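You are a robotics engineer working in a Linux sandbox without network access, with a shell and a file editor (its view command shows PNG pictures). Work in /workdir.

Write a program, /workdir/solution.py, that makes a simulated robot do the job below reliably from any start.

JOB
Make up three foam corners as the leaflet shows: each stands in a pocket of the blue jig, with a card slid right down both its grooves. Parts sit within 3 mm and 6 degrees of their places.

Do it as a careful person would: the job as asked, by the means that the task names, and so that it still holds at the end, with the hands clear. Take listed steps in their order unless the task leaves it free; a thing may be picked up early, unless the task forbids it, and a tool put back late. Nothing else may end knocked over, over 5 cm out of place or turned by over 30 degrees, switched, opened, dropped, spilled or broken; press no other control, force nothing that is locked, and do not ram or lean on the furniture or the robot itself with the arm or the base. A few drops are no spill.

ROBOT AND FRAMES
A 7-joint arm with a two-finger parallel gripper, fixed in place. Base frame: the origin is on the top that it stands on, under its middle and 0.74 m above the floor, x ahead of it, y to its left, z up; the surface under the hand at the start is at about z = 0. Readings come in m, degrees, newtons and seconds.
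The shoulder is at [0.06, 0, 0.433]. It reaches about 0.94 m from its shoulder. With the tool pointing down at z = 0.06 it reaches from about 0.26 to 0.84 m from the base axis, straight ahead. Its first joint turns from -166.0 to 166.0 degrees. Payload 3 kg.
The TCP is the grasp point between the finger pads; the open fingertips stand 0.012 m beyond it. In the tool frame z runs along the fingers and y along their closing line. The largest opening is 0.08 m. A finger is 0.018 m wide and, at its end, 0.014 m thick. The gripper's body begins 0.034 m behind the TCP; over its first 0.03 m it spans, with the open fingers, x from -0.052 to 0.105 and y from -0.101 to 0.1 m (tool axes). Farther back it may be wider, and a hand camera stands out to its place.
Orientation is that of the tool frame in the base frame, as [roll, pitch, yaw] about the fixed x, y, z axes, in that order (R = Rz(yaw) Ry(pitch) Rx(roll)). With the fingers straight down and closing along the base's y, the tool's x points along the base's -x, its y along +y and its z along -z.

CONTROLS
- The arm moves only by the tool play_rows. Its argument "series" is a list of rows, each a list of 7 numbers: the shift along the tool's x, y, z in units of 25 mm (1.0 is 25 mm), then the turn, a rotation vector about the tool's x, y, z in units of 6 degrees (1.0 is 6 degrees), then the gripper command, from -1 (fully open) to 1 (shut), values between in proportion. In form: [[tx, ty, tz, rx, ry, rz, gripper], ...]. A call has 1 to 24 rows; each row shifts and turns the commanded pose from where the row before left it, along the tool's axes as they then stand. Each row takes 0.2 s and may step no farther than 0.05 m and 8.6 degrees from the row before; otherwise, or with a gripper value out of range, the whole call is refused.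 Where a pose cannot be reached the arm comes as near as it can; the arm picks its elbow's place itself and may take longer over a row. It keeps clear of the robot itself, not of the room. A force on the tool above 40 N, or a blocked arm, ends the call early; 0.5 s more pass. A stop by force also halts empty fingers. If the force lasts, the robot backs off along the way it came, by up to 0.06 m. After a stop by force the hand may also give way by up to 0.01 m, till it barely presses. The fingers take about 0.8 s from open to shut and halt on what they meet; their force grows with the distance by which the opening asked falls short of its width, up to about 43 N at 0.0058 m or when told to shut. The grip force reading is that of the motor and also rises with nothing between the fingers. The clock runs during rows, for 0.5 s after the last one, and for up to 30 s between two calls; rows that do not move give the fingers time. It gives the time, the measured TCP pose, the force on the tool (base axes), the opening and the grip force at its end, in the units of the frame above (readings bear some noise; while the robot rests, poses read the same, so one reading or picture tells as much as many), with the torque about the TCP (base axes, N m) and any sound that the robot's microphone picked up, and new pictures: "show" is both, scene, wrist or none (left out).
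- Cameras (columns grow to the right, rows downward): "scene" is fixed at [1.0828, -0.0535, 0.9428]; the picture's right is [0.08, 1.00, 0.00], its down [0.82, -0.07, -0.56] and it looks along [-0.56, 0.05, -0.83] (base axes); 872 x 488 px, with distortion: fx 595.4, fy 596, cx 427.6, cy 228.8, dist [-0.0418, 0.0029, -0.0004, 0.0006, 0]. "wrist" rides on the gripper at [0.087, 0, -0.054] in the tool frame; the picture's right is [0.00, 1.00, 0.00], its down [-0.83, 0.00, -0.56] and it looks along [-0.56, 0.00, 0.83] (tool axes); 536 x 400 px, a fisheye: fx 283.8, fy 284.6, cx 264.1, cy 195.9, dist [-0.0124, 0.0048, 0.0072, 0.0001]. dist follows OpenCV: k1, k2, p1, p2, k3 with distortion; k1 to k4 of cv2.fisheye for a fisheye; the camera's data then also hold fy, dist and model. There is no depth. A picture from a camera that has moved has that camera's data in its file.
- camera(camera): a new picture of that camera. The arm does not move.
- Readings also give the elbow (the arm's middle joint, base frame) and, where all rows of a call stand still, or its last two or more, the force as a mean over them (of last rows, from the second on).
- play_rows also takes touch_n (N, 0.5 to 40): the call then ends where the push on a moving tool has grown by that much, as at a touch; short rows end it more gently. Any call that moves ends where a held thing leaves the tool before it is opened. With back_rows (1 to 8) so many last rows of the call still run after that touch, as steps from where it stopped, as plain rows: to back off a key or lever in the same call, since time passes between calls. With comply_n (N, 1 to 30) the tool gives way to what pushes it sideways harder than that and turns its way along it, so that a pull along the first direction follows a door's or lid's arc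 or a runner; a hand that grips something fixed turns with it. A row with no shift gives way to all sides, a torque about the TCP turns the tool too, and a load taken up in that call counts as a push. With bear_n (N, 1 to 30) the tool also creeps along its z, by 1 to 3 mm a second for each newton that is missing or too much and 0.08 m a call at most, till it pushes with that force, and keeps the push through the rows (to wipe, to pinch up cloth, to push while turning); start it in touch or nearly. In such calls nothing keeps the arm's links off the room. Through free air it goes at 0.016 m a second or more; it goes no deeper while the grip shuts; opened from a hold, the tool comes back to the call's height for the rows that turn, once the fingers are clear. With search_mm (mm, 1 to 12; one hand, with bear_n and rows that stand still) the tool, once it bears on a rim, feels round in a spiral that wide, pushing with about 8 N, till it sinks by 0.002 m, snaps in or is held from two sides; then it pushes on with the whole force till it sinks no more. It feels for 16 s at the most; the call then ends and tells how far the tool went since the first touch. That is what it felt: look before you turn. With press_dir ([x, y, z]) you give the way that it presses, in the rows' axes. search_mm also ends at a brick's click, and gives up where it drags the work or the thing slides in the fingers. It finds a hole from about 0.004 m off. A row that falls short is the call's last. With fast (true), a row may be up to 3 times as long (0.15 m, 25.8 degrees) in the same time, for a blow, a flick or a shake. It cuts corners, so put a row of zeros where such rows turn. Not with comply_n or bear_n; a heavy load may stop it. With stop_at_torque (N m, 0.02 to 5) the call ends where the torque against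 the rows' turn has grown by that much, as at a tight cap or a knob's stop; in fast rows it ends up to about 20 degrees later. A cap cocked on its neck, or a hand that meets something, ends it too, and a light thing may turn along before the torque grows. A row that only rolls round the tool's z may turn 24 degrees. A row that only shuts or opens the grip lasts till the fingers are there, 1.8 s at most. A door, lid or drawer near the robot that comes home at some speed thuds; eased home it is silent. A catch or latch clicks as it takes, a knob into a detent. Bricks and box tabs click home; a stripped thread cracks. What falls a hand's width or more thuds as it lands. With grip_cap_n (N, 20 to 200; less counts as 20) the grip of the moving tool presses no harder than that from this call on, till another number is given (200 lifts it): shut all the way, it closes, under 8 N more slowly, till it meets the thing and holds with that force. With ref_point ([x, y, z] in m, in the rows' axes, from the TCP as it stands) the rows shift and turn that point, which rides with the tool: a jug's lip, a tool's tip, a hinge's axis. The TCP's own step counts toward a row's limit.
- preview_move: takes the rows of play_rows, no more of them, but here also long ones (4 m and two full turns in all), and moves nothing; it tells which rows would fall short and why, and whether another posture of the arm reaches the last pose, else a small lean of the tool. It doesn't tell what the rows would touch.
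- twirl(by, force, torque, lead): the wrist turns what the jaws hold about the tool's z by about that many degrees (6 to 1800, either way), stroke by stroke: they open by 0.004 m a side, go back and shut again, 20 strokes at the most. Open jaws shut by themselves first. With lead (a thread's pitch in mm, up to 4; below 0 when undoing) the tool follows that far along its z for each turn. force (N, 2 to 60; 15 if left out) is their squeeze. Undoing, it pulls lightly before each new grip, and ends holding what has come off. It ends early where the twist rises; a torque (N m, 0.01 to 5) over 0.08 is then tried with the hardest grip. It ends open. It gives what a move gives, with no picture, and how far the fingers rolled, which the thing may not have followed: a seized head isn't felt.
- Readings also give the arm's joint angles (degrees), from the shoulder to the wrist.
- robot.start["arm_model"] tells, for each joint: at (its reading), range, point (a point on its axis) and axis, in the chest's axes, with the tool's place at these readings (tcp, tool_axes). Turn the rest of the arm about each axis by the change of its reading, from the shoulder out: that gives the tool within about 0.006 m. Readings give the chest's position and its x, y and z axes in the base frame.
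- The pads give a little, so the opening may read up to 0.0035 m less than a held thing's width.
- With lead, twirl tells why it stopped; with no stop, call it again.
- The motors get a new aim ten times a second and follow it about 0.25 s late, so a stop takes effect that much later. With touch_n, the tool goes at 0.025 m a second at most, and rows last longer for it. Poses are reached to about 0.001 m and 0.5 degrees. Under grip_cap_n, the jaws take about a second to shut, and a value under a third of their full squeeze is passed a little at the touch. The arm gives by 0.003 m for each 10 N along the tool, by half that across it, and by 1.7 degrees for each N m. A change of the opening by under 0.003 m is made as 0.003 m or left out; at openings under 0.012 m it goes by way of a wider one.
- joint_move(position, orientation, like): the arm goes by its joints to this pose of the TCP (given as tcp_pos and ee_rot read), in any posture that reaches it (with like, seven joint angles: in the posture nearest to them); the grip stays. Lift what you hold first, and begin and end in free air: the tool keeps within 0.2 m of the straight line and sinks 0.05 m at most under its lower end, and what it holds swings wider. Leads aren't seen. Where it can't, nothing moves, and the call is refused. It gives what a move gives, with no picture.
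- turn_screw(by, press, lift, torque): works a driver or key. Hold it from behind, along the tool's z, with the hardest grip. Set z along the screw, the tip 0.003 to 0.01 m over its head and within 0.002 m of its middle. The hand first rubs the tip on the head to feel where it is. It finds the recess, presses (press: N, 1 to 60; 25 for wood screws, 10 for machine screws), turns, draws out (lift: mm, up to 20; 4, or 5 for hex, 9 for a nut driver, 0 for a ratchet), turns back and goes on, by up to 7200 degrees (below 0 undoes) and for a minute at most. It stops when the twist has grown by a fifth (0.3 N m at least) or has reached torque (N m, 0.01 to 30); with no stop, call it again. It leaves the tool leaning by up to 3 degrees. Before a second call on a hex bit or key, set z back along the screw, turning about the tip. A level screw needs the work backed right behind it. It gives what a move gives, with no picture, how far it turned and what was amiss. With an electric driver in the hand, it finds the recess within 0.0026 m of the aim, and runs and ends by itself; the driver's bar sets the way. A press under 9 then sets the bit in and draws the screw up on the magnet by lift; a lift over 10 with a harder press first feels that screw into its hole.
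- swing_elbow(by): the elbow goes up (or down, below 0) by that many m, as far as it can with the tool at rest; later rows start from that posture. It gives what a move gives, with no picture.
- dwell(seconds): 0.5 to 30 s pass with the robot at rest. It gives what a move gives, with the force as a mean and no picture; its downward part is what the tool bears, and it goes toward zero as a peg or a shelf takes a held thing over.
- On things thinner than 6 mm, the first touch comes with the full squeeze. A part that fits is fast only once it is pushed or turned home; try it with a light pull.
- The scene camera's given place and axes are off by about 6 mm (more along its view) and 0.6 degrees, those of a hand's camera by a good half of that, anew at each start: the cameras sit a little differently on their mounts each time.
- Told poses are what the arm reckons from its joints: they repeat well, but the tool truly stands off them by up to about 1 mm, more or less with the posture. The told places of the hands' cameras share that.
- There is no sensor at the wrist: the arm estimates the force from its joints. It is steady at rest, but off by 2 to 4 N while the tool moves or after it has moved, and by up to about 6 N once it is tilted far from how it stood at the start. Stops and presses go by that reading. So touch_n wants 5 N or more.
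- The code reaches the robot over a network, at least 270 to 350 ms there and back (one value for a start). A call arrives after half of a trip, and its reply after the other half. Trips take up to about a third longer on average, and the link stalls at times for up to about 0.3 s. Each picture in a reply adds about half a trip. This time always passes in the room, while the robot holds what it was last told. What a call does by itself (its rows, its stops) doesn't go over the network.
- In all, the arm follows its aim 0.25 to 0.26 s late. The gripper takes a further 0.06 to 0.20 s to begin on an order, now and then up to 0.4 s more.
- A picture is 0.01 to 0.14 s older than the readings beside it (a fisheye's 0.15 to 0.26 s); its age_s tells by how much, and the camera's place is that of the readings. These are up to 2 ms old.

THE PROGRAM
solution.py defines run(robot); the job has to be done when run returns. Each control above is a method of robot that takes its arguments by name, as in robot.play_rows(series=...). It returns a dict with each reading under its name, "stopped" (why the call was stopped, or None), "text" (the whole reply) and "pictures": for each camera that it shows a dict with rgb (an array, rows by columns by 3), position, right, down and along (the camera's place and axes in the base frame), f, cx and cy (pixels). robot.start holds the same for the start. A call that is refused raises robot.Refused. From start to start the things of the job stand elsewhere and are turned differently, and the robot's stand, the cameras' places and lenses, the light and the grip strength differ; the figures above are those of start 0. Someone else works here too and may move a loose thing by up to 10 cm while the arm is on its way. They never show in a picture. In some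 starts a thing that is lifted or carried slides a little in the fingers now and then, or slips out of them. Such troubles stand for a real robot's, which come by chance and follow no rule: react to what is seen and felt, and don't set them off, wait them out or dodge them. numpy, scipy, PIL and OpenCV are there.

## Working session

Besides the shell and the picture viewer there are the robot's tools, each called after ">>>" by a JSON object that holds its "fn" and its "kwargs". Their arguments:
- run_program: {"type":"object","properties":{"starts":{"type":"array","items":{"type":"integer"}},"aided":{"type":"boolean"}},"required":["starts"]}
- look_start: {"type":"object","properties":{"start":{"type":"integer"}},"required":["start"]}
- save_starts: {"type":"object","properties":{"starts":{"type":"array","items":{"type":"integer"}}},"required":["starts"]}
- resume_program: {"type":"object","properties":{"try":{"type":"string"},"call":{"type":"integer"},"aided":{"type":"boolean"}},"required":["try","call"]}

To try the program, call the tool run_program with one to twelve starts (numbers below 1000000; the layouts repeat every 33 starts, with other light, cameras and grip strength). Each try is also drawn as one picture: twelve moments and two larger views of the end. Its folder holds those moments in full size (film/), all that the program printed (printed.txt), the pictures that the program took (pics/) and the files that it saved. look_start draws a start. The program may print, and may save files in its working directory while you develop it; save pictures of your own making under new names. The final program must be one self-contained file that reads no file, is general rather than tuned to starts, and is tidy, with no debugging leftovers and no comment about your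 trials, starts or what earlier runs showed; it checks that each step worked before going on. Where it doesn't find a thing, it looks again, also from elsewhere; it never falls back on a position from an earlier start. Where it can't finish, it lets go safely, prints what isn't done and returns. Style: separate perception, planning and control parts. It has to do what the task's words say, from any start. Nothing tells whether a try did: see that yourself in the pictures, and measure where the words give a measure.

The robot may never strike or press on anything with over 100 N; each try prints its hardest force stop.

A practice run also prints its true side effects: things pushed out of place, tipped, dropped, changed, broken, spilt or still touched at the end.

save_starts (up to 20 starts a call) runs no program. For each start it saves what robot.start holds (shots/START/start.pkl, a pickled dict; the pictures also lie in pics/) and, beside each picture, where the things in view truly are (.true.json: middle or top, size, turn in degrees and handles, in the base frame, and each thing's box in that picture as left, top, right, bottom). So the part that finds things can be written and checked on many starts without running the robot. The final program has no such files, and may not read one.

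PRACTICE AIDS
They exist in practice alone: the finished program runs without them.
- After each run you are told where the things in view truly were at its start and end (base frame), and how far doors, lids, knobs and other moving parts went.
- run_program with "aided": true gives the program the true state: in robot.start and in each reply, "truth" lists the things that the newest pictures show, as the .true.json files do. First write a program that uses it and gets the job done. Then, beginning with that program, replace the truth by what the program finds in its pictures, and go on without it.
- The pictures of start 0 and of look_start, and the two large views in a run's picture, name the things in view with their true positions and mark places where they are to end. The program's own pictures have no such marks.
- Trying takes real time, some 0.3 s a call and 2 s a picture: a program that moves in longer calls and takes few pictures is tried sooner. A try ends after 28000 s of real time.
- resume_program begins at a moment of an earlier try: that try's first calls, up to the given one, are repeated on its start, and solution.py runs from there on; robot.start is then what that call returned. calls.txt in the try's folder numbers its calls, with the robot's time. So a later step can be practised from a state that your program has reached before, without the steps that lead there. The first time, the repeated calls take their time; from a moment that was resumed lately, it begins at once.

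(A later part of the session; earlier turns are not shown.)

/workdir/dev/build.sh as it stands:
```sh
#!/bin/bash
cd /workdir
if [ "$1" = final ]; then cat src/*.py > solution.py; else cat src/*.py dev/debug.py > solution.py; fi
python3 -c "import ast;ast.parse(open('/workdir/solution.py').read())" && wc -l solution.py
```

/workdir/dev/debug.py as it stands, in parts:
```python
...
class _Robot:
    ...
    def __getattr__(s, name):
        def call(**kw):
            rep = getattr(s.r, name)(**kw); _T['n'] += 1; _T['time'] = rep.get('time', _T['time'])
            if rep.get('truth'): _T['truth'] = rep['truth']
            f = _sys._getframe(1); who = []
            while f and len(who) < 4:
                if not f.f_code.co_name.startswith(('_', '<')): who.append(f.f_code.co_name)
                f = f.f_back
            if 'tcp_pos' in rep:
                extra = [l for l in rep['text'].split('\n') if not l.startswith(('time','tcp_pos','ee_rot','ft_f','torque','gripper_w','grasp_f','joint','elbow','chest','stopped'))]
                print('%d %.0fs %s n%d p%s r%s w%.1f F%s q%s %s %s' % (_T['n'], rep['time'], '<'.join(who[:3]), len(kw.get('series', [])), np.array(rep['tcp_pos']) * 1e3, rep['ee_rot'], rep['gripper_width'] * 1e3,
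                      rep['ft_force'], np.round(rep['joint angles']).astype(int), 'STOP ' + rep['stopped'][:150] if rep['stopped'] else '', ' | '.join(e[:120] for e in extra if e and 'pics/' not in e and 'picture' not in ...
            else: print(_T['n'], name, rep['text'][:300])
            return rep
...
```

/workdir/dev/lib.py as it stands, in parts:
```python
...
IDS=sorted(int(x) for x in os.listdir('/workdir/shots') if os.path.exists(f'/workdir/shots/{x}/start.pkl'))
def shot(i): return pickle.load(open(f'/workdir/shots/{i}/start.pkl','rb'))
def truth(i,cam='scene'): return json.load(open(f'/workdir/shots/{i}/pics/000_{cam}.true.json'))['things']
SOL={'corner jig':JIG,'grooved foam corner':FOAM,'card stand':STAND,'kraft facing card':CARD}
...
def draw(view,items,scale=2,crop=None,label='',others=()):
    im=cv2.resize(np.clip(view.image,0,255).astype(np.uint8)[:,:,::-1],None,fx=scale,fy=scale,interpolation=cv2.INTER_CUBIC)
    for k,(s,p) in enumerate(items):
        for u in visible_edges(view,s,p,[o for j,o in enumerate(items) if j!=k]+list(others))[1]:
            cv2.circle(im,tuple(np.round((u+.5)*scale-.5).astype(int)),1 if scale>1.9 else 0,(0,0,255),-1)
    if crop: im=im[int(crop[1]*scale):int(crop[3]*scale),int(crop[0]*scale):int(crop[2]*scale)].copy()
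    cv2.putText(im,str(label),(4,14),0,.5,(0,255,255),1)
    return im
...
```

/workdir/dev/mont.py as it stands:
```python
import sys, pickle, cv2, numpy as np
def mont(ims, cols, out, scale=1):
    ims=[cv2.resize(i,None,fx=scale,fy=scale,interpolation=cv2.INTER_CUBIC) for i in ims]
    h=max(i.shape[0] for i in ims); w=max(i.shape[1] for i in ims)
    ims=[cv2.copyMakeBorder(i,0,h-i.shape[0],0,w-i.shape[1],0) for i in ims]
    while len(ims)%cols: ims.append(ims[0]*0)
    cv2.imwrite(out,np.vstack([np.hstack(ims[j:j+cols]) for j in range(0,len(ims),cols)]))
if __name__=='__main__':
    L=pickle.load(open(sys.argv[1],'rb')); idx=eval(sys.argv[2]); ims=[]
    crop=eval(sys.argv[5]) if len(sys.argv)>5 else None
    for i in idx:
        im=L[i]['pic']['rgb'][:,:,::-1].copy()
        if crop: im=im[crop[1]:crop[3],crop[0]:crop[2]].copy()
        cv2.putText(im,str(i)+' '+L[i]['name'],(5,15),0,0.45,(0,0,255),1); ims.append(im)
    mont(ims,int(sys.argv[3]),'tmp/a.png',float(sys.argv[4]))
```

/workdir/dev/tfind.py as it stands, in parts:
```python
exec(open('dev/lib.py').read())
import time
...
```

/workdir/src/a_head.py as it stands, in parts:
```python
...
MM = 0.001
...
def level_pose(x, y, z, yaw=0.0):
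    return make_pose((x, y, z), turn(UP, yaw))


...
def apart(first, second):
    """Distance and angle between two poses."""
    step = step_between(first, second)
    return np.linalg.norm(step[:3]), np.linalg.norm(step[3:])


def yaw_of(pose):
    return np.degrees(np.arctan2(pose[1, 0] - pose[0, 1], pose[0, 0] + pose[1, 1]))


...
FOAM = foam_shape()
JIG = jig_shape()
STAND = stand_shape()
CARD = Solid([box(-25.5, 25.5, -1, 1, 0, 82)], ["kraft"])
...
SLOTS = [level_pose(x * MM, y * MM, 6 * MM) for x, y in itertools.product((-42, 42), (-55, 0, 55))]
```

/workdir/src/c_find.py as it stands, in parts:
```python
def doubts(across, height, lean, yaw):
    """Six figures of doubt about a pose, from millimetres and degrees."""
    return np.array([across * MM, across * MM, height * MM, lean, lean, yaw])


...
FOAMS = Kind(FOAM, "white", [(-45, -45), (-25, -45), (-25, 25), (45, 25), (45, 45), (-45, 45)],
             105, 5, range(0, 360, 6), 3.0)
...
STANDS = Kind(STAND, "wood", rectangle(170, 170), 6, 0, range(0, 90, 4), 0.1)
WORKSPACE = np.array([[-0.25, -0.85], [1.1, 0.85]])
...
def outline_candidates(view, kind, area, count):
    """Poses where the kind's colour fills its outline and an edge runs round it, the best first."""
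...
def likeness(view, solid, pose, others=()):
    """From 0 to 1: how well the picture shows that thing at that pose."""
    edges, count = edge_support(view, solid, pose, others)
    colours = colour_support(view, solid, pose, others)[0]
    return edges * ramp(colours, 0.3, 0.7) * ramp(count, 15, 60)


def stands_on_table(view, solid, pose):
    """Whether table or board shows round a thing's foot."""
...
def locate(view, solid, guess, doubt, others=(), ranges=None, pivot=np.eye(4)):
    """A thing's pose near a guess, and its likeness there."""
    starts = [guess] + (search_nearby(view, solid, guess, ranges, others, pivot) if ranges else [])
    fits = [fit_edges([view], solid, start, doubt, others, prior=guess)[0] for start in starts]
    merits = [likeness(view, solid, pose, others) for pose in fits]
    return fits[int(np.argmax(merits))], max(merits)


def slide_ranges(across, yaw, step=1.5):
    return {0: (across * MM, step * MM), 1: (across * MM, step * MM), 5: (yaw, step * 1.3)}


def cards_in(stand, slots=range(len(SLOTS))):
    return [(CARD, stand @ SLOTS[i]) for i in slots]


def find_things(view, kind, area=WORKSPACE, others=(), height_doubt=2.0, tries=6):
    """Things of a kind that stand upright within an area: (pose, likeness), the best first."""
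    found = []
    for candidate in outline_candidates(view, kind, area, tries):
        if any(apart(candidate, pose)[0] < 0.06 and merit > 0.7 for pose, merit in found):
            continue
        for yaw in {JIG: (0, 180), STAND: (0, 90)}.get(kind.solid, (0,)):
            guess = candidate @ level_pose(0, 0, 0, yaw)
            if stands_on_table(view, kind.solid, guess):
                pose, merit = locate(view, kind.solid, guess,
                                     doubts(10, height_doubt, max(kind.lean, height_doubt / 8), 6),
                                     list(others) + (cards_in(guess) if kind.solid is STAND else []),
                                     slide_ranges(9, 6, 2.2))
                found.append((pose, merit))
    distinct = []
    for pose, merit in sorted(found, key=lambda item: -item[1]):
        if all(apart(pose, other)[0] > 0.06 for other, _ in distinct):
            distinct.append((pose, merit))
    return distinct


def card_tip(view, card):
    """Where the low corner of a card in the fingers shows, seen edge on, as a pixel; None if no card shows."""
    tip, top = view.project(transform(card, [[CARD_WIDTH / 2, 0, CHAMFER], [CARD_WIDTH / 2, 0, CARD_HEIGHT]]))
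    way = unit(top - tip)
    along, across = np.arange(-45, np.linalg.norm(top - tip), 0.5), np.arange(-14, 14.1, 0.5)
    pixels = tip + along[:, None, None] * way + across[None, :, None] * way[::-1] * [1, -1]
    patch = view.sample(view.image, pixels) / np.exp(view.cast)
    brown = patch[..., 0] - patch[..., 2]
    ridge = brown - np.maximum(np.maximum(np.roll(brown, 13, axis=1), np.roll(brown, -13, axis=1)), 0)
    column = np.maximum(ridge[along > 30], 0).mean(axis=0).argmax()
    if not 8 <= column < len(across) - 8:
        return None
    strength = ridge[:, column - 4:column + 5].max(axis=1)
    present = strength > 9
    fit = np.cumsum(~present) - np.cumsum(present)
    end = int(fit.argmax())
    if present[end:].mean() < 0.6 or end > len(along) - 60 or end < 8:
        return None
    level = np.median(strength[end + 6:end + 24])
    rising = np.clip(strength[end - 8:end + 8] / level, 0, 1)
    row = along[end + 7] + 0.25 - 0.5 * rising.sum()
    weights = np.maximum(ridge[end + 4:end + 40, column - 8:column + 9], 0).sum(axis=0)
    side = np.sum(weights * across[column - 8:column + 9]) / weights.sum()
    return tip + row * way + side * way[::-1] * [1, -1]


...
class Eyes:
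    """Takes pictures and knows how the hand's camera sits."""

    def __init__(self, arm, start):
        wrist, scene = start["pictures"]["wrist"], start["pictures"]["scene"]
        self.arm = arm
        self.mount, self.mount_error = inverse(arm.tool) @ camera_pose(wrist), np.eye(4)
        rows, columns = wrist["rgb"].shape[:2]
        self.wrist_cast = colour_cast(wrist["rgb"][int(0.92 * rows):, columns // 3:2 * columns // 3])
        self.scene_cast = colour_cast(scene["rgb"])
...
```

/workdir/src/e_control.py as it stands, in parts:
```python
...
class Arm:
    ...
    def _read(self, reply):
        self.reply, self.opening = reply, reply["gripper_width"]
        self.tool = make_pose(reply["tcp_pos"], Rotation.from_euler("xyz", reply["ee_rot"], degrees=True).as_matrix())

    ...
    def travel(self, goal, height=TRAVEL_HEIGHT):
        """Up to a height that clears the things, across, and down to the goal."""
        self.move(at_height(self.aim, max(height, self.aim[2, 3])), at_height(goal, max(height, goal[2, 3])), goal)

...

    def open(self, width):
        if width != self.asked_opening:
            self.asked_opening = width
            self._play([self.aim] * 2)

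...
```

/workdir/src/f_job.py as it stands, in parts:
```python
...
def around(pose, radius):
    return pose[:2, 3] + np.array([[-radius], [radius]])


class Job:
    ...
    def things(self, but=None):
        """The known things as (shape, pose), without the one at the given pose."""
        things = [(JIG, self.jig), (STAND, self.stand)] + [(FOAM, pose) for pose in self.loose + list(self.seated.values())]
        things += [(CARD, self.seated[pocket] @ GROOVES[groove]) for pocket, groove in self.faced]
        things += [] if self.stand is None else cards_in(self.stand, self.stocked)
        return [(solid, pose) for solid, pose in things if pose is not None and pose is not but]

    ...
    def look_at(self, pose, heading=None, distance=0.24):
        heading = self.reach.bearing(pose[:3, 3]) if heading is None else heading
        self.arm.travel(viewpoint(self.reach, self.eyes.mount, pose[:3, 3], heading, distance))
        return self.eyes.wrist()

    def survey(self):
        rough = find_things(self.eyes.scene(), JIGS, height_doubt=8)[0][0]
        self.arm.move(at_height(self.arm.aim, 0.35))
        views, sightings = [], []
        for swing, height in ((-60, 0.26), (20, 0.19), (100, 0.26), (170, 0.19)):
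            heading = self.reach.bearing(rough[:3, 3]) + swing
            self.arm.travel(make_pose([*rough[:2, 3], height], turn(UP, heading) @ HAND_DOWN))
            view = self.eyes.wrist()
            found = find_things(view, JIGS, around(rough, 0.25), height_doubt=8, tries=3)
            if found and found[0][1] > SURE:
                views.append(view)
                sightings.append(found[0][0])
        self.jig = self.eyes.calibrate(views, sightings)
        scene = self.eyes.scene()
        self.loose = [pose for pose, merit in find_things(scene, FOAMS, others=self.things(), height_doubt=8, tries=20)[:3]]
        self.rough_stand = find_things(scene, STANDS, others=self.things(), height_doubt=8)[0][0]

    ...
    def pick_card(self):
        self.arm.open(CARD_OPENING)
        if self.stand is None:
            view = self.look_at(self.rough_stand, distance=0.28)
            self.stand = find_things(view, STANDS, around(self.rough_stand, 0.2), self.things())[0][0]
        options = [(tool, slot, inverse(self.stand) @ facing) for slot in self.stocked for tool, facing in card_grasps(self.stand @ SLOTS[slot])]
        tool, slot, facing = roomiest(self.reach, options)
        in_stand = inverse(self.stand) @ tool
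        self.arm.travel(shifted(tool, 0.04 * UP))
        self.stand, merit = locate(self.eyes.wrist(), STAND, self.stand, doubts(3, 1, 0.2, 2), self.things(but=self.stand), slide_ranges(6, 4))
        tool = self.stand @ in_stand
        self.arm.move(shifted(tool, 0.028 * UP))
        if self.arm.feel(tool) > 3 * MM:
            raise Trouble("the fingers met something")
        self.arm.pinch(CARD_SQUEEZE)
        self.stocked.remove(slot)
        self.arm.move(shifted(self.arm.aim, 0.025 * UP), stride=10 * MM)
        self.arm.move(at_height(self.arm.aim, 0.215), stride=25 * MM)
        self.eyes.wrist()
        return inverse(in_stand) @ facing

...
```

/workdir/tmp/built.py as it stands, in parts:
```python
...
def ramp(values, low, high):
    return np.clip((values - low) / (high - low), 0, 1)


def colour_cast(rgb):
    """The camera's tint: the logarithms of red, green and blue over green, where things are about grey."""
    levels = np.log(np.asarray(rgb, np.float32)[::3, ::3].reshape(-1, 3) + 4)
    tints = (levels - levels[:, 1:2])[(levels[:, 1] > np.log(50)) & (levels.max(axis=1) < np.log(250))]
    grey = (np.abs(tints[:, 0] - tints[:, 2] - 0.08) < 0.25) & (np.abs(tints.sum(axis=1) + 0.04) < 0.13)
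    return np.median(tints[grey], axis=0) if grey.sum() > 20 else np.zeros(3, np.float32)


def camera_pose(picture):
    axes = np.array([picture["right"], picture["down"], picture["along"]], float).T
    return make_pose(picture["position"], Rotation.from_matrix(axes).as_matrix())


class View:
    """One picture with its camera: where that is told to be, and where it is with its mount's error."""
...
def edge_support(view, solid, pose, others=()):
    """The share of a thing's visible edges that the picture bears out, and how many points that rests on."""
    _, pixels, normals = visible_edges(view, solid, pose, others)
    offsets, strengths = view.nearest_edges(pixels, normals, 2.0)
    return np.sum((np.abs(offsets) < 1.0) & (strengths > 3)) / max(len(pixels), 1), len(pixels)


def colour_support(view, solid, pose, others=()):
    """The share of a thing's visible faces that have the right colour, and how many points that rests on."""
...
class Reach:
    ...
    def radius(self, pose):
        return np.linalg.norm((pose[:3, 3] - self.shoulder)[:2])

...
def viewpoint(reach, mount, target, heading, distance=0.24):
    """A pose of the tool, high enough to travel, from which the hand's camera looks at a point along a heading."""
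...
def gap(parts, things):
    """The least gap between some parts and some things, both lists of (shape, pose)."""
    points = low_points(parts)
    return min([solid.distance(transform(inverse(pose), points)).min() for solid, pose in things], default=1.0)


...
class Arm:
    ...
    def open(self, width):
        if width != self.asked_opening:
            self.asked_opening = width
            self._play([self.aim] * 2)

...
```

```bash
cd /workdir && cat >> dev/lib.py <<'E'
def load(run):
    return pickle.load(open(glob.glob(f'/workdir/runs/{run:03d}_*/log.pkl')[0],'rb'))
def lview(e):
    v=View(e['pic'],e['cast'],e['told'],e['error'],e['tool'],e['opening']); return v
def lfits(e): return [(SOL[f['name']],f['pose']) for f in e['fits']]
E
cat > dev/show.py <<'E'
# show.py run "[views]" cols scale "(crop)" [nofit]
exec(open('/workdir/dev/lib.py').read())
L=load(int(sys.argv[1])); idx=eval(sys.argv[2]); sc=float(sys.argv[4]); crop=eval(sys.argv[5]) if len(sys.argv)>5 else None
ims=[draw(lview(L[i]),[] if len(sys.argv)>6 else lfits(L[i]),sc,crop,f"{i} {L[i]['name']}") for i in idx]
mont(ims,int(sys.argv[3]),'/workdir/tmp/a.png')
E
python3 dev/show.py 7 "[6,7,8,9,10,11]" 3 1.2
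cat > dev/t4.py <<'E'
exec(open('dev/lib.py').read())
for i in IDS:
    pic=shot(i)['pictures']['scene']; v=View(pic,colour_cast(pic['rgb']),camera_pose(pic)); T=truth(i); s=f'{i:2d}'
    cs=[t for t in T if 'card' in t['name'] and 'stand' not in t['name']]
    c=np.mean([t['centre'] for t in cs],axis=0) if len(cs)==6 else None
    for cand in outline_candidates(v,STANDS,WORKSPACE,4):
        for yaw in (0,90):
            g=cand@level_pose(0,0,0,yaw)
            if not stands_on_table(v,STAND,g): continue
            p,m=locate(v,STAND,g,doubts(10,8,1,6),cards_in(g),slide_ranges(9,6,2.2))
            if m<0.4: continue
            cards=cards_in(p)
            e=[edge_support(v,CARD,q,[(STAND,p)]+cards[:k]+cards[k+1:]) for k,(_,q) in enumerate(cards)]
            k_=[colour_support(v,CARD,q,[(STAND,p)]+cards[:k]+cards[k+1:]) for k,(_,q) in enumerate(cards)]
            f=lambda a:sum(x*n for x,n in a)/max(1,sum(n for x,n in a))
            tag='?' if c is None else ('far' if np.linalg.norm(p[:2,3]-c[:2])>0.04 else ('OK' if abs((yaw_of(p)-cs[0]['yaw']+90)%180-90)<20 else '90'))
            s+=' | %s m%.2f e%.2f c%.2f'%(tag,m,f(e),f(k_))
    print(s,flush=True)
E
python3 dev/t4.py
```

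```text
 0 | 90 m0.71 e0.30 c0.39 | OK m0.76 e0.51 c0.81 | far m0.57 e0.24 c0.00 | far m0.69 e0.32 c0.00 | 90 m0.56 e0.33 c0.39 | OK m0.50 e0.28 c0.18 | 90 m0.58 e0.40 c0.39 | OK m0.58 e0.34 c0.35
 1 | OK m0.77 e0.79 c0.62 | 90 m0.85 e0.44 c0.15 | OK m0.77 e0.69 c0.54 | 90 m0.96 e0.45 c0.15 | OK m0.70 e0.53 c0.63 | 90 m0.72 e0.37 c0.15 | far m0.65 e0.39 c0.00 | far m0.62 e0.32 c0.00
 2 | OK m0.84 e0.74 c0.83 | 90 m0.76 e0.33 c0.45 | far m0.70 e0.37 c0.00 | far m0.62 e0.29 c0.00 | far m0.55 e0.29 c0.00 | far m0.53 e0.22 c0.00 | far m0.63 e0.34 c0.00 | far m0.60 e0.32 c0.00
 4 | 90 m0.63 e0.33 c0.25 | OK m0.79 e0.70 c0.87 | 90 m0.60 e0.29 c0.22 | far m0.66 e0.37 c0.29 | 90 m0.48 e0.33 c0.22 | OK m0.51 e0.43 c0.22 | far m0.60 e0.39 c0.00 | far m0.67 e0.44 c0.00
 5 | OK m0.76 e0.80 c0.64 | 90 m0.72 e0.46 c0.28 | far m0.67 e0.33 c0.00 | far m0.56 e0.20 c0.00 | OK m0.55 e0.45 c0.26 | 90 m0.56 e0.52 c0.27 | OK m0.68 e0.45 c0.42 | 90 m0.65 e0.36 c0.29
 6 | 90 m0.69 e0.33 c0.59 | OK m0.80 e0.72 c0.90 | far m0.74 e0.34 c0.00 | far m0.72 e0.31 c0.00 | far m0.57 e0.24 c0.54 | far m0.56 e0.28 c0.55 | far m0.42 e0.29 c0.30 | far m0.45 e0.23 c0.32
 7 | OK m0.86 e0.66 c0.81 | 90 m0.69 e0.43 c0.59 | far m0.67 e0.32 c0.00 | far m0.52 e0.21 c0.00 | far m0.62 e0.26 c0.00 | far m0.49 e0.30 c0.00 | far m0.54 e0.38 c0.59 | far m0.58 e0.37 c0.53
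 8 | 90 m0.81 e0.37 c0.40 | OK m0.86 e0.71 c0.68 | 90 m0.72 e0.28 c0.38 | OK m0.63 e0.57 c0.70 | 90 m0.56 e0.49 c0.36 | OK m0.64 e0.52 c0.70 | 90 m0.73 e0.46 c0.37 | OK m0.65 e0.36 c0.26
 9 | OK m0.83 e0.75 c0.65 | 90 m0.82 e0.36 c0.34 | far m0.62 e0.27 c0.00 | far m0.67 e0.26 c0.00 | OK m0.61 e0.47 c0.63 | 90 m0.88 e0.37 c0.34 | OK m0.64 e0.38 c0.50 | 90 m0.77 e0.38 c0.35
10 | OK m0.85 e0.76 c0.76 | 90 m0.66 e0.26 c0.49 | far m0.53 e0.31 c0.00 | far m0.45 e0.19 c0.00 | OK m0.56 e0.65 c0.82 | 90 m0.60 e0.17 c0.47 | far m0.52 e0.36 c0.00 | far m0.50 e0.25 c0.00
11 | 90 m0.69 e0.29 c0.55 | OK m0.92 e0.80 c0.90 | 90 m0.50 e0.26 c0.49 | OK m0.59 e0.18 c0.54 | 90 m0.47 e0.39 c0.49 | OK m0.48 e0.28 c0.65 | 90 m0.44 e0.30 c0.56 | OK m0.51 e0.30 c0.54
12 | 90 m0.69 e0.40 c0.38 | OK m0.82 e0.36 c0.85 | 90 m0.59 e0.31 c0.35 | OK m0.64 e0.27 c0.21 | 90 m0.49 e0.41 c0.30 | OK m0.53 e0.31 c0.41 | far m0.43 e0.40 c0.00
13 | 90 m0.56 e0.38 c0.44 | OK m0.77 e0.71 c0.69 | 90 m0.53 e0.27 c0.43 | OK m0.52 e0.27 c0.43 | far m0.53 e0.36 c0.44 | far m0.56 e0.43 c0.36 | far m0.40 e0.35 c0.43 | OK m0.40 e0.23 c0.42
14 | OK m0.74 e0.63 c0.75 | 90 m0.71 e0.26 c0.46 | far m0.62 e0.36 c0.00 | far m0.46 e0.30 c0.00 | 90 m0.59 e0.28 c0.46 | OK m0.53 e0.25 c0.27 | OK m0.59 e0.54 c0.79 | 90 m0.51 e0.33 c0.49
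15 | OK m0.87 e0.71 c0.62 | 90 m0.91 e0.45 c0.33 | far m0.71 e0.35 c0.00 | far m0.74 e0.40 c0.00 | OK m0.70 e0.43 c0.65 | 90 m0.69 e0.52 c0.29 | OK m0.67 e0.52 c0.66 | 90 m0.88 e0.41 c0.32
16 | OK m0.93 e0.63 c0.63 | 90 m0.76 e0.29 c0.39 | far m0.63 e0.32 c0.00 | far m0.66 e0.42 c0.00 | far m0.68 e0.28 c0.00 | far m0.59 e0.30 c0.00 | OK m0.58 e0.31 c0.44 | 90 m0.75 e0.30 c0.36
17 | 90 m0.83 e0.41 c0.23 | OK m0.84 e0.63 c0.67 | far m0.62 e0.38 c0.00 | far m0.56 e0.32 c0.00 | 90 m0.91 e0.42 c0.23 | OK m0.84 e0.65 c0.67 | OK m0.69 e0.56 c0.70 | 90 m0.68 e0.46 c0.21
18 | 90 m0.75 e0.27 c0.52 | OK m0.80 e0.75 c0.78 | 90 m0.66 e0.32 c0.51 | OK m0.53 e0.35 c0.35 | 90 m0.62 e0.32 c0.53 | OK m0.56 e0.32 c0.49 | 90 m0.56 e0.26 c0.49 | 90 m0.56 e0.37 c0.26
19 | OK m0.88 e0.43 c0.83 | 90 m0.78 e0.43 c0.26 | 90 m0.49 e0.43 c0.24 | OK m0.60 e0.44 c0.15 | 90 m0.58 e0.29 c0.26 | OK m0.63 e0.35 c0.04 | OK m0.63 e0.36 c0.54 | 90 m0.60 e0.32 c0.23
20 | OK m0.78 e0.75 c0.83 | 90 m0.72 e0.35 c0.46 | far m0.71 e0.29 c0.00 | far m0.55 e0.14 c0.00 | far m0.72 e0.27 c0.00 | far m0.52 e0.16 c0.00
21 | 90 m0.79 e0.47 c0.27 | OK m0.85 e0.63 c0.62 | far m0.67 e0.37 c0.00 | far m0.64 e0.42 c0.00 | far m0.58 e0.33 c0.00 | far m0.57 e0.36 c0.00 | far m0.63 e0.41 c0.24 | far m0.68 e0.40 c0.59
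22 | OK m0.77 e0.44 c0.82 | 90 m0.68 e0.33 c0.29 | OK m0.48 e0.46 c0.03 | 90 m0.43 e0.40 c0.26 | 90 m0.51 e0.20 c0.25 | OK m0.53 e0.28 c0.14 | OK m0.56 e0.34 c0.50 | far m0.64 e0.29 c0.21
23 | 90 m0.66 e0.32 c0.65 | OK m0.88 e0.56 c0.88 | far m0.72 e0.39 c0.00 | far m0.71 e0.40 c0.00 | 90 m0.50 e0.21 c0.63 | OK m0.66 e0.34 c0.70 | 90 m0.53 e0.19 c0.49 | OK m0.58 e0.26 c0.48
24 | OK m0.85 e0.73 c0.70 | 90 m0.83 e0.34 c0.41 | far m0.61 e0.31 c0.00 | far m0.59 e0.30 c0.00 | OK m0.72 e0.40 c0.48 | 90 m0.63 e0.38 c0.40 | far m0.52 e0.38 c0.23 | far m0.63 e0.33 c0.29
25 | OK m0.72 e0.68 c0.91 | 90 m0.61 e0.20 c0.64 | far m0.54 e0.40 c0.00 | far m0.48 e0.35 c0.00 | far m0.64 e0.37 c0.00 | far m0.61 e0.30 c0.00 | OK m0.49 e0.27 c0.67 | 90 m0.47 e0.22 c0.57
26 | OK m0.75 e0.67 c0.74 | 90 m0.84 e0.26 c0.49 | OK m0.64 e0.33 c0.50 | 90 m0.70 e0.25 c0.45 | far m0.40 e0.28 c0.00 | OK m0.63 e0.42 c0.73 | 90 m0.63 e0.43 c0.47
27 | OK m0.93 e0.51 c0.83 | 90 m0.67 e0.37 c0.48 | far m0.70 e0.31 c0.00 | far m0.73 e0.30 c0.00 | 90 m0.63 e0.32 c0.46 | OK m0.51 e0.35 c0.28 | far m0.56 e0.33 c0.56 | far m0.53 e0.29 c0.34
28 | OK m0.85 e0.61 c0.77 | 90 m0.81 e0.40 c0.32 | OK m0.67 e0.59 c0.49 | 90 m0.60 e0.50 c0.31 | far m0.61 e0.32 c0.00 | far m0.52 e0.24 c0.00 | OK m0.73 e0.41 c0.76 | 90 m0.64 e0.37 c0.30
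29 | OK m0.80 e0.70 c0.68 | 90 m0.79 e0.31 c0.43 | 90 m0.69 e0.29 c0.40 | OK m0.54 e0.32 c0.37 | 90 m0.56 e0.41 c0.39 | OK m0.55 e0.37 c0.35 | far m0.58 e0.32 c0.50 | far m0.56 e0.22 c0.27
30 | OK m0.82 e0.62 c0.86 | 90 m0.63 e0.31 c0.46 | OK m0.51 e0.35 c0.22 | 90 m0.57 e0.41 c0.39 | OK m0.51 e0.40 c0.19 | 90 m0.44 e0.37 c0.38 | OK m0.57 e0.35 c0.51 | far m0.49 e0.33 c0.36
31 | 90 m0.62 e0.43 c0.49 | OK m0.70 e0.36 c0.83 | far m0.57 e0.18 c0.42 | OK m0.48 e0.29 c0.39 | far m0.62 e0.54 c0.00 | far m0.60 e0.33 c0.00 | far m0.48 e0.21 c0.39 | far m0.58 e0.25 c0.57
32 | OK m0.79 e0.75 c0.65 | 90 m0.68 e0.31 c0.40 | far m0.53 e0.28 c0.34 | far m0.55 e0.33 c0.31 | far m0.51 e0.29 c0.00
36 | OK m0.86 e0.66 c0.59 | 90 m0.79 e0.38 c0.13 | OK m0.89 e0.60 c0.61 | 90 m1.00 e0.37 c0.12 | far m0.67 e0.35 c0.02 | far m0.71 e0.38 c0.17 | far m0.54 e0.33 c0.00 | far m0.65 e0.42 c0.00
```

View /workdir/tmp/a.png

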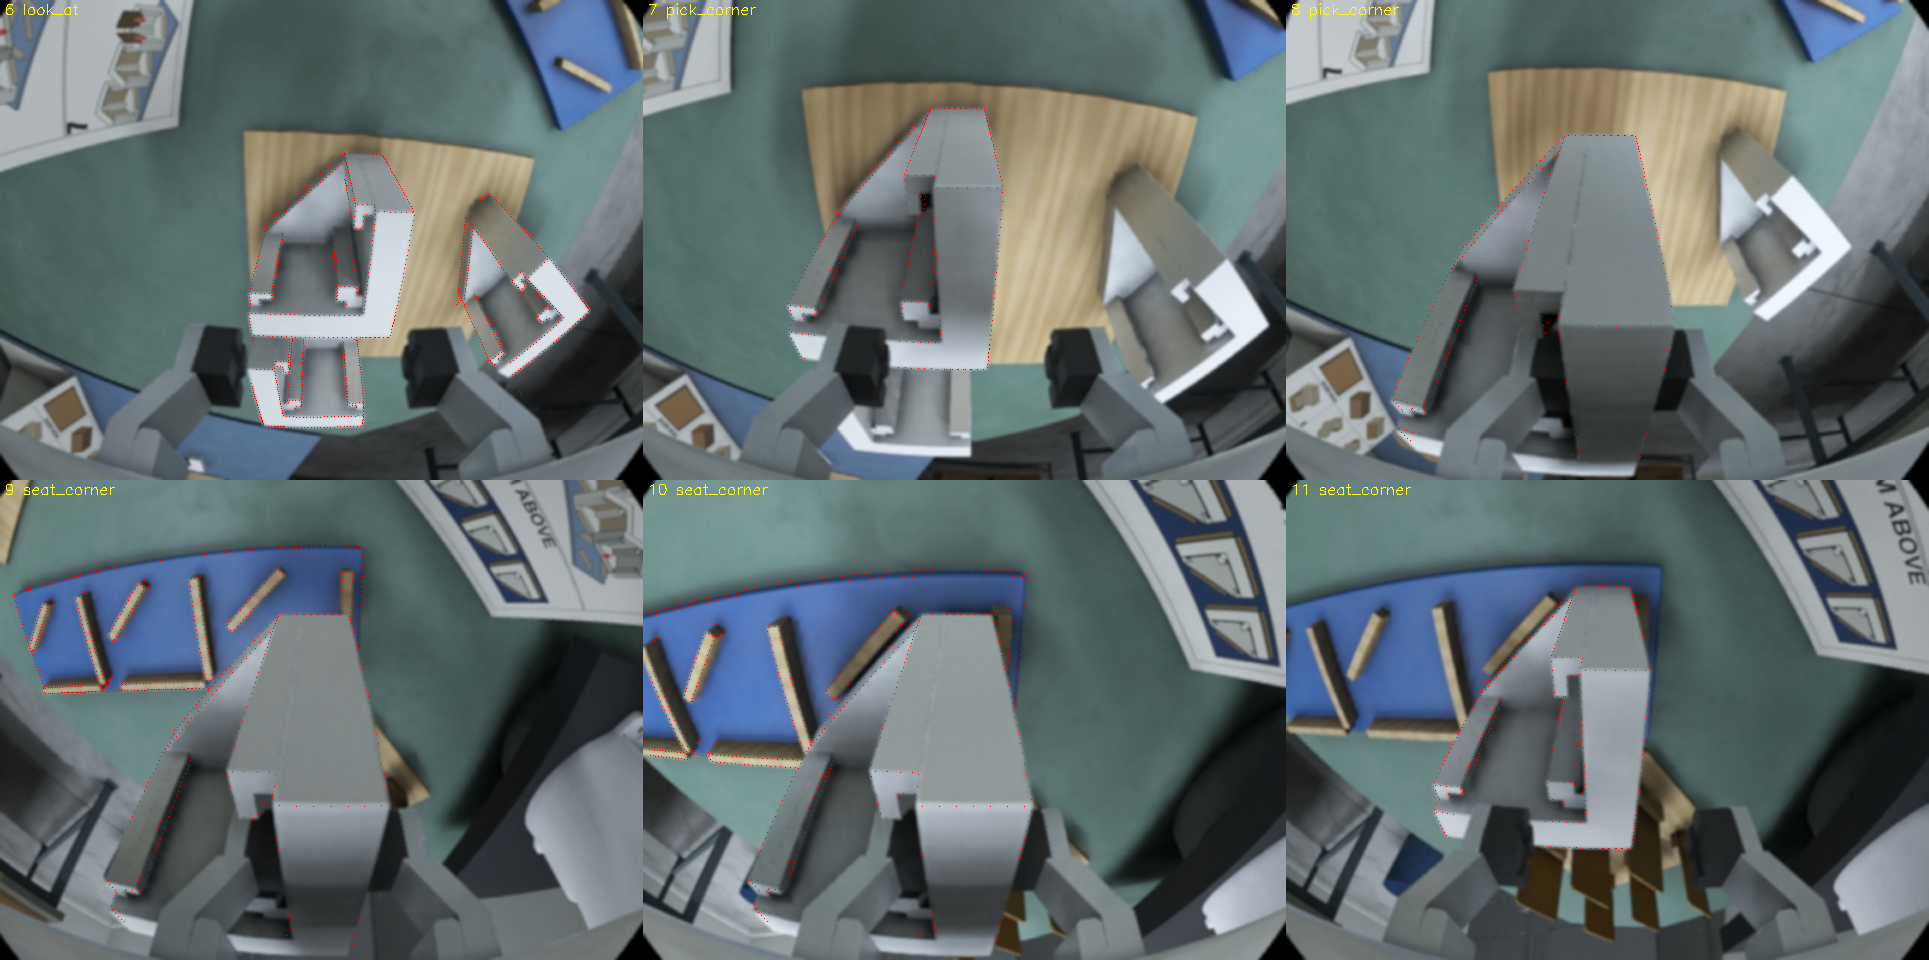

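```bash
cd /workdir && python3 - <<'E'
p='/workdir/src/c_find.py'
s=open(p).read()
old=s[s.index("def find_things("):s.index("def card_tip(")]
new='''def cards_show(view, stand, slots, others=()):
    """From 0 to 1: how much kraft shows where the cards in these slots of a stand would be."""
    cards = cards_in(stand, slots)
    shares, counts = np.array([colour_support(view, *card, [*others, (STAND, stand), *cards[:i], *cards[i + 1:]])
                               for i, card in enumerate(cards)]).T
    return ramp((shares @ counts + 8) / (counts.sum() + 10), -0.1, 0.75)


def find_things(view, kind, area=WORKSPACE, others=(), height_doubt=2.0, tries=6, slots=()):
    """Things of a kind that stand upright within an area: (pose, likeness), the best first."""
    doubt = doubts(10, height_doubt, max(kind.lean, height_doubt / 8), 6)
    found = []
    for candidate in outline_candidates(view, kind, area, tries):
        if kind is FOAMS and any(apart(candidate, pose)[0] < 0.06 and merit > 0.7 for pose, merit in found):
            continue
        for yaw in {JIG: (0, 180), STAND: (0, 90)}.get(kind.solid, (0,)):
            guess = candidate @ level_pose(0, 0, 0, yaw)
            if stands_on_table(view, kind.solid, guess):
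                pose, merit = locate(view, kind.solid, guess, doubt, [*others, *cards_in(guess, slots)],
                                     slide_ranges(9, 6, 2.2))
                found.append((pose, merit * (cards_show(view, pose, slots, others) if slots else 1)))
    distinct = []
    for pose, merit in sorted(found, key=lambda item: -item[1]):
        better = [(kind.solid, other) for other, _ in distinct]
        if gap([(kind.solid, pose)], [*better, *others]) > -8 * MM:
            distinct.append((pose, likeness(view, FOAM, pose, [*others, *better]) if kind is FOAMS else merit))
    return sorted(distinct, key=lambda item: -item[1])


'''
s=s.replace(old,new)
s=s.replace("ramp(count, 15, 60)","ramp(count / len(solid.edge_points), 0.03, 0.14)")
s=s.replace("def cards_in(stand, slots=range(len(SLOTS))):","def cards_in(stand, slots):")
open(p,'w').write(s)
p='/workdir/src/f_job.py'
s=open(p).read()
s=s.replace("find_things(scene, STANDS, others=self.things(), height_doubt=8)","find_things(scene, STANDS, others=self.things(), height_doubt=8, slots=self.stocked)")
s=s.replace("around(self.rough_stand, 0.2), self.things())","around(self.rough_stand, 0.2), self.things(), slots=self.stocked)")
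s=s.replace('''        self.arm.travel(viewpoint(self.reach, self.eyes.mount, pose[:3, 3], heading, distance))
''','''        self.arm.travel(viewpoint(self.reach, self.eyes.mount, pose[:3, 3], heading, distance))
        self.arm.raise_elbow()
''')
open(p,'w').write(s)
p='/workdir/src/e_control.py'
s=open(p).read()
s=s.replace('''    def open(self''','''    def raise_elbow(self):
        """Bring the elbow back up where the arm has swung it aside."""
        if abs(self.reply["joint angles"][2]) > 25 and self.reach.radius(self.tool) > 0.45:
            self._read(self.robot.swing_elbow(by=0.3))
            self.aim = self.tool

    def open(self''')
open(p,'w').write(s)
p='/workdir/dev/debug.py'
s=open(p).read()
s=s.replace("'chest','stopped'","'chest','stopped','mean force'")
open(p,'w').write(s)
E
python3 - <<'E'
exec(open('/workdir/dev/lib.py').read())
print([len(s.edge_points) for s in (FOAM,JIG,STAND,CARD)])
L=load(7); v=lview(L[6])
for p,m in find_things(v,FOAMS,around(level_pose(.62,-.3,0),.25),tries=10): print(p[:3,3]*1e3,m,edge_support(v,FOAM,p))
for i in (7,8,9,10,11):
    v=lview(L[i]); print([edge_support(v,s,p,[o for o in lfits(L[i]) if o[0] is not s]) for s,p in lfits(L[i])])
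E
dev/build.sh
```

```text
[799, 1002, 800, 180]
[ 733.37 -376.76    6.07] 0.9322033898305084 (np.float64(0.7131313131313132), 495)
[ 740.78 -197.05    6.99] 0.8988235294117647 (np.float64(0.8988235294117647), 425)
[ 626.8  -308.6     6.17] 0.859375 (np.float64(0.859375), 512)
[ 732.42 -296.51    4.64] 0.0 (np.float64(0.46080760095011875), 421)
[(np.float64(0.8004694835680751), 426)]
[(np.float64(0.75625), 320)]
[(np.float64(0.6802507836990596), 319), (np.float64(0.9030303030303031), 660)]
[(np.float64(0.7375), 320), (np.float64(0.9143518518518519), 432)]
[(np.float64(0.8126463700234192), 427)]
1162 solution.py
```

>>> {"fn": "run_program", "kwargs": {"starts": [0], "aided": true}}

```text
start 0: the program ran to its end; ended at 63 s after 25 calls; force stops 0; side effects: none; picture: runs/008_start0/film.png
truly, at the start (base frame, m): corner jig middle [0.474, -0.057, 0.015], turned 8.0 degrees; grooved foam corner middle [0.734, -0.375, 0.056], turned 153.0 degrees; kraft facing card middle [0.361, 0.125, 0.047], turned 135.0 degrees; kraft facing card middle [0.32, 0.084, 0.047], turned 135.0 degrees; grooved foam corner middle [0.627, -0.308, 0.056], turned -119.0 degrees; kraft facing card middle [0.283, 0.047, 0.047], turned 135.0 degrees; kraft facing card middle [0.299, 0.182, 0.047], turned 135.0 degrees; grooved foam corner middle [0.741, -0.196, 0.056], turned -64.0 degrees; kraft facing card middle [0.261, 0.143, 0.047], turned 135.0 degrees; kraft facing card middle [0.222, 0.104, 0.047], turned 135.0 degrees; corner leaflet middle [0.289, -0.316, 0.133], turned 141.0 degrees; corner board middle [0.712, -0.289, 0.003], turned 149.0 degrees; card stand middle [0.291, 0.115, 0.012], turned 135.0 degrees
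truly, at the end (base frame, m): corner jig middle [0.474, -0.057, 0.015], turned 8.0 degrees; grooved foam corner middle [0.734, -0.375, 0.056], turned 153.0 degrees; kraft facing card middle [0.361, 0.125, 0.047], turned 135.0 degrees; kraft facing card middle [0.32, 0.084, 0.047], turned 135.0 degrees; grooved foam corner middle [0.425, -0.207, 0.05], turned -29.0 degrees; kraft facing card middle [0.283, 0.047, 0.047], turned 135.0 degrees; kraft facing card middle [0.299, 0.182, 0.047], turned 135.0 degrees; grooved foam corner middle [0.741, -0.196, 0.056], turned -64.0 degrees; kraft facing card middle [0.261, 0.143, 0.047], turned 135.0 degrees; kraft facing card middle [0.222, 0.104, 0.047], turned 135.0 degrees; corner leaflet middle [0.289, -0.316, 0.133], turned 141.0 degrees; card stand middle [0.291, 0.115, 0.012], turned 135.0 degrees; corner board middle [0.712, -0.289, 0.003], turned 149.0 degrees
 56 -30]  
15 43s raise_elbow<look_at<pick_corner n0 p[ 586.2 -288.5  203.8] r[-179.9, -4.1, 151.5] w46.0 F[-1.7, 0.5, 2.2] q[-12  30 -17 113  13  43  -8]  out of reach, approached as far as the arm can: row 1
16 44s picture<wrist<new n1 p[ 586.2 -288.2  203.5] r[180.0, -4.1, 151.5] w46.0 F[-1.5, 0.3, 2.6] q[-12  30 -17 113  13  43  -9]  
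   VIEW 6 wrist
   find grooved foam corner (733.8 -376.8 5.9 y152.6 t0.4) merit 0.91  err [-0.4 -1.6 -0.1] -0.4 0.7s
   find grooved foam corner (740.4 -197.0 7.2 y-65.0 t0.2) merit 0.90  err [-0.4 -1.2  1.2] -1.0 0.7s
   find grooved foam corner (626.5 -308.5 6.3 y-119.5 t0.1) merit 0.88  err [-0.4 -0.6  0.3] -0.5 0.7s
   grasp ((1, 1, np.float64(0.056), 0, 0), np.True_, 'spare 155.8')
17 47s move<travel<pick_corner n5 p[ 634.6 -272.7  144.4] r[179.8, -0.2, 150.5] w46.0 F[-0.3, 1.0, 4.1] q[-12  41 -14 106  16  36  -6]  
18 48s picture<wrist<new n1 p[ 634.5 -272.6  144.6] r[179.8, -0.2, 150.5] w46.0 F[-0.4, 1.0, 4.1] q[-12  41 -14 106  16  36  -6]  
   VIEW 7 wrist
   locate grooved foam corner (626.5 -307.9 6.4 y-119.5 t0.3) merit 0.81 moved [-0.6 -0.3  0.1] [-0.2 -0.  -0. ]  err [-0.3 -0.   0.4] -0.5
19 49s move<pick_corner<seat_corner n1 p[ 634.8 -272.3  130.6] r[179.8, -0.2, 150.5] w46.0 F[-2.1, 0.7, 2.1] q[-12  42 -13 105  16  34  -6]  
20 52s feel<pick_corner<seat_corner n9 p[ 634.6 -272.4   95.5] r[179.8, -0.2, 150.5] w46.0 F[-0.5, 2.5, 2.9] q[-13  47 -12 103  17  32  -7]  
21 54s pinch<pick_corner<seat_corner n2 p[ 634.6 -272.3   95.5] r[179.8, -0.2, 150.4] w19.5 F[-0.6, 2.5, 3.0] q[-13  47 -12 103  17  32  -7]  
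22 55s move<pick_corner<seat_corner n2 p[ 635.2 -271.5  115.2] r[179.8, -0.2, 150.5] w19.5 F[-0.4, 3.5, 2.1] q[-13  44 -13 104  17  33  -7]  
23 57s move<pick_corner<seat_corner n5 p[ 635.4 -271.8  224.9] r[179.8, -0.3, 150.5] w19.5 F[-1.6, 1.3, 3.6] q[-10  32 -16 107  13  43  -4]  
24 58s picture<wrist<new n1 p[ 635.5 -272.   224.8] r[179.8, -0.2, 150.5] w19.5 F[-1.5, 1.4, 3.8] q[-10  32 -16 107  13  43  -4]  
   VIEW 8 wrist
   locate grooved foam corner (627.6 -306.7 134.5 y-119.6 t1.2) merit 0.78 moved [-0.6 -0.4 -1.1] [-0.9 -0.  -0.1]  err [ 1.4 -0.3 -1.5] 0.4
25 63s move<travel<seat_corner n22 p[ 380.4 -118.6  234.8] r[179.8, 0.5, -102.4] w2.7 F[0.0, 1.5, 3.2] q[-13 -11  -8 167  -3  24 -96] STOP stopped in row 18: the held thing left the tool; the commanded pose is now the measured one heard: thud
Not done: stopped in row 18: the held thing left the tool; the commanded pose is now the measured one
```

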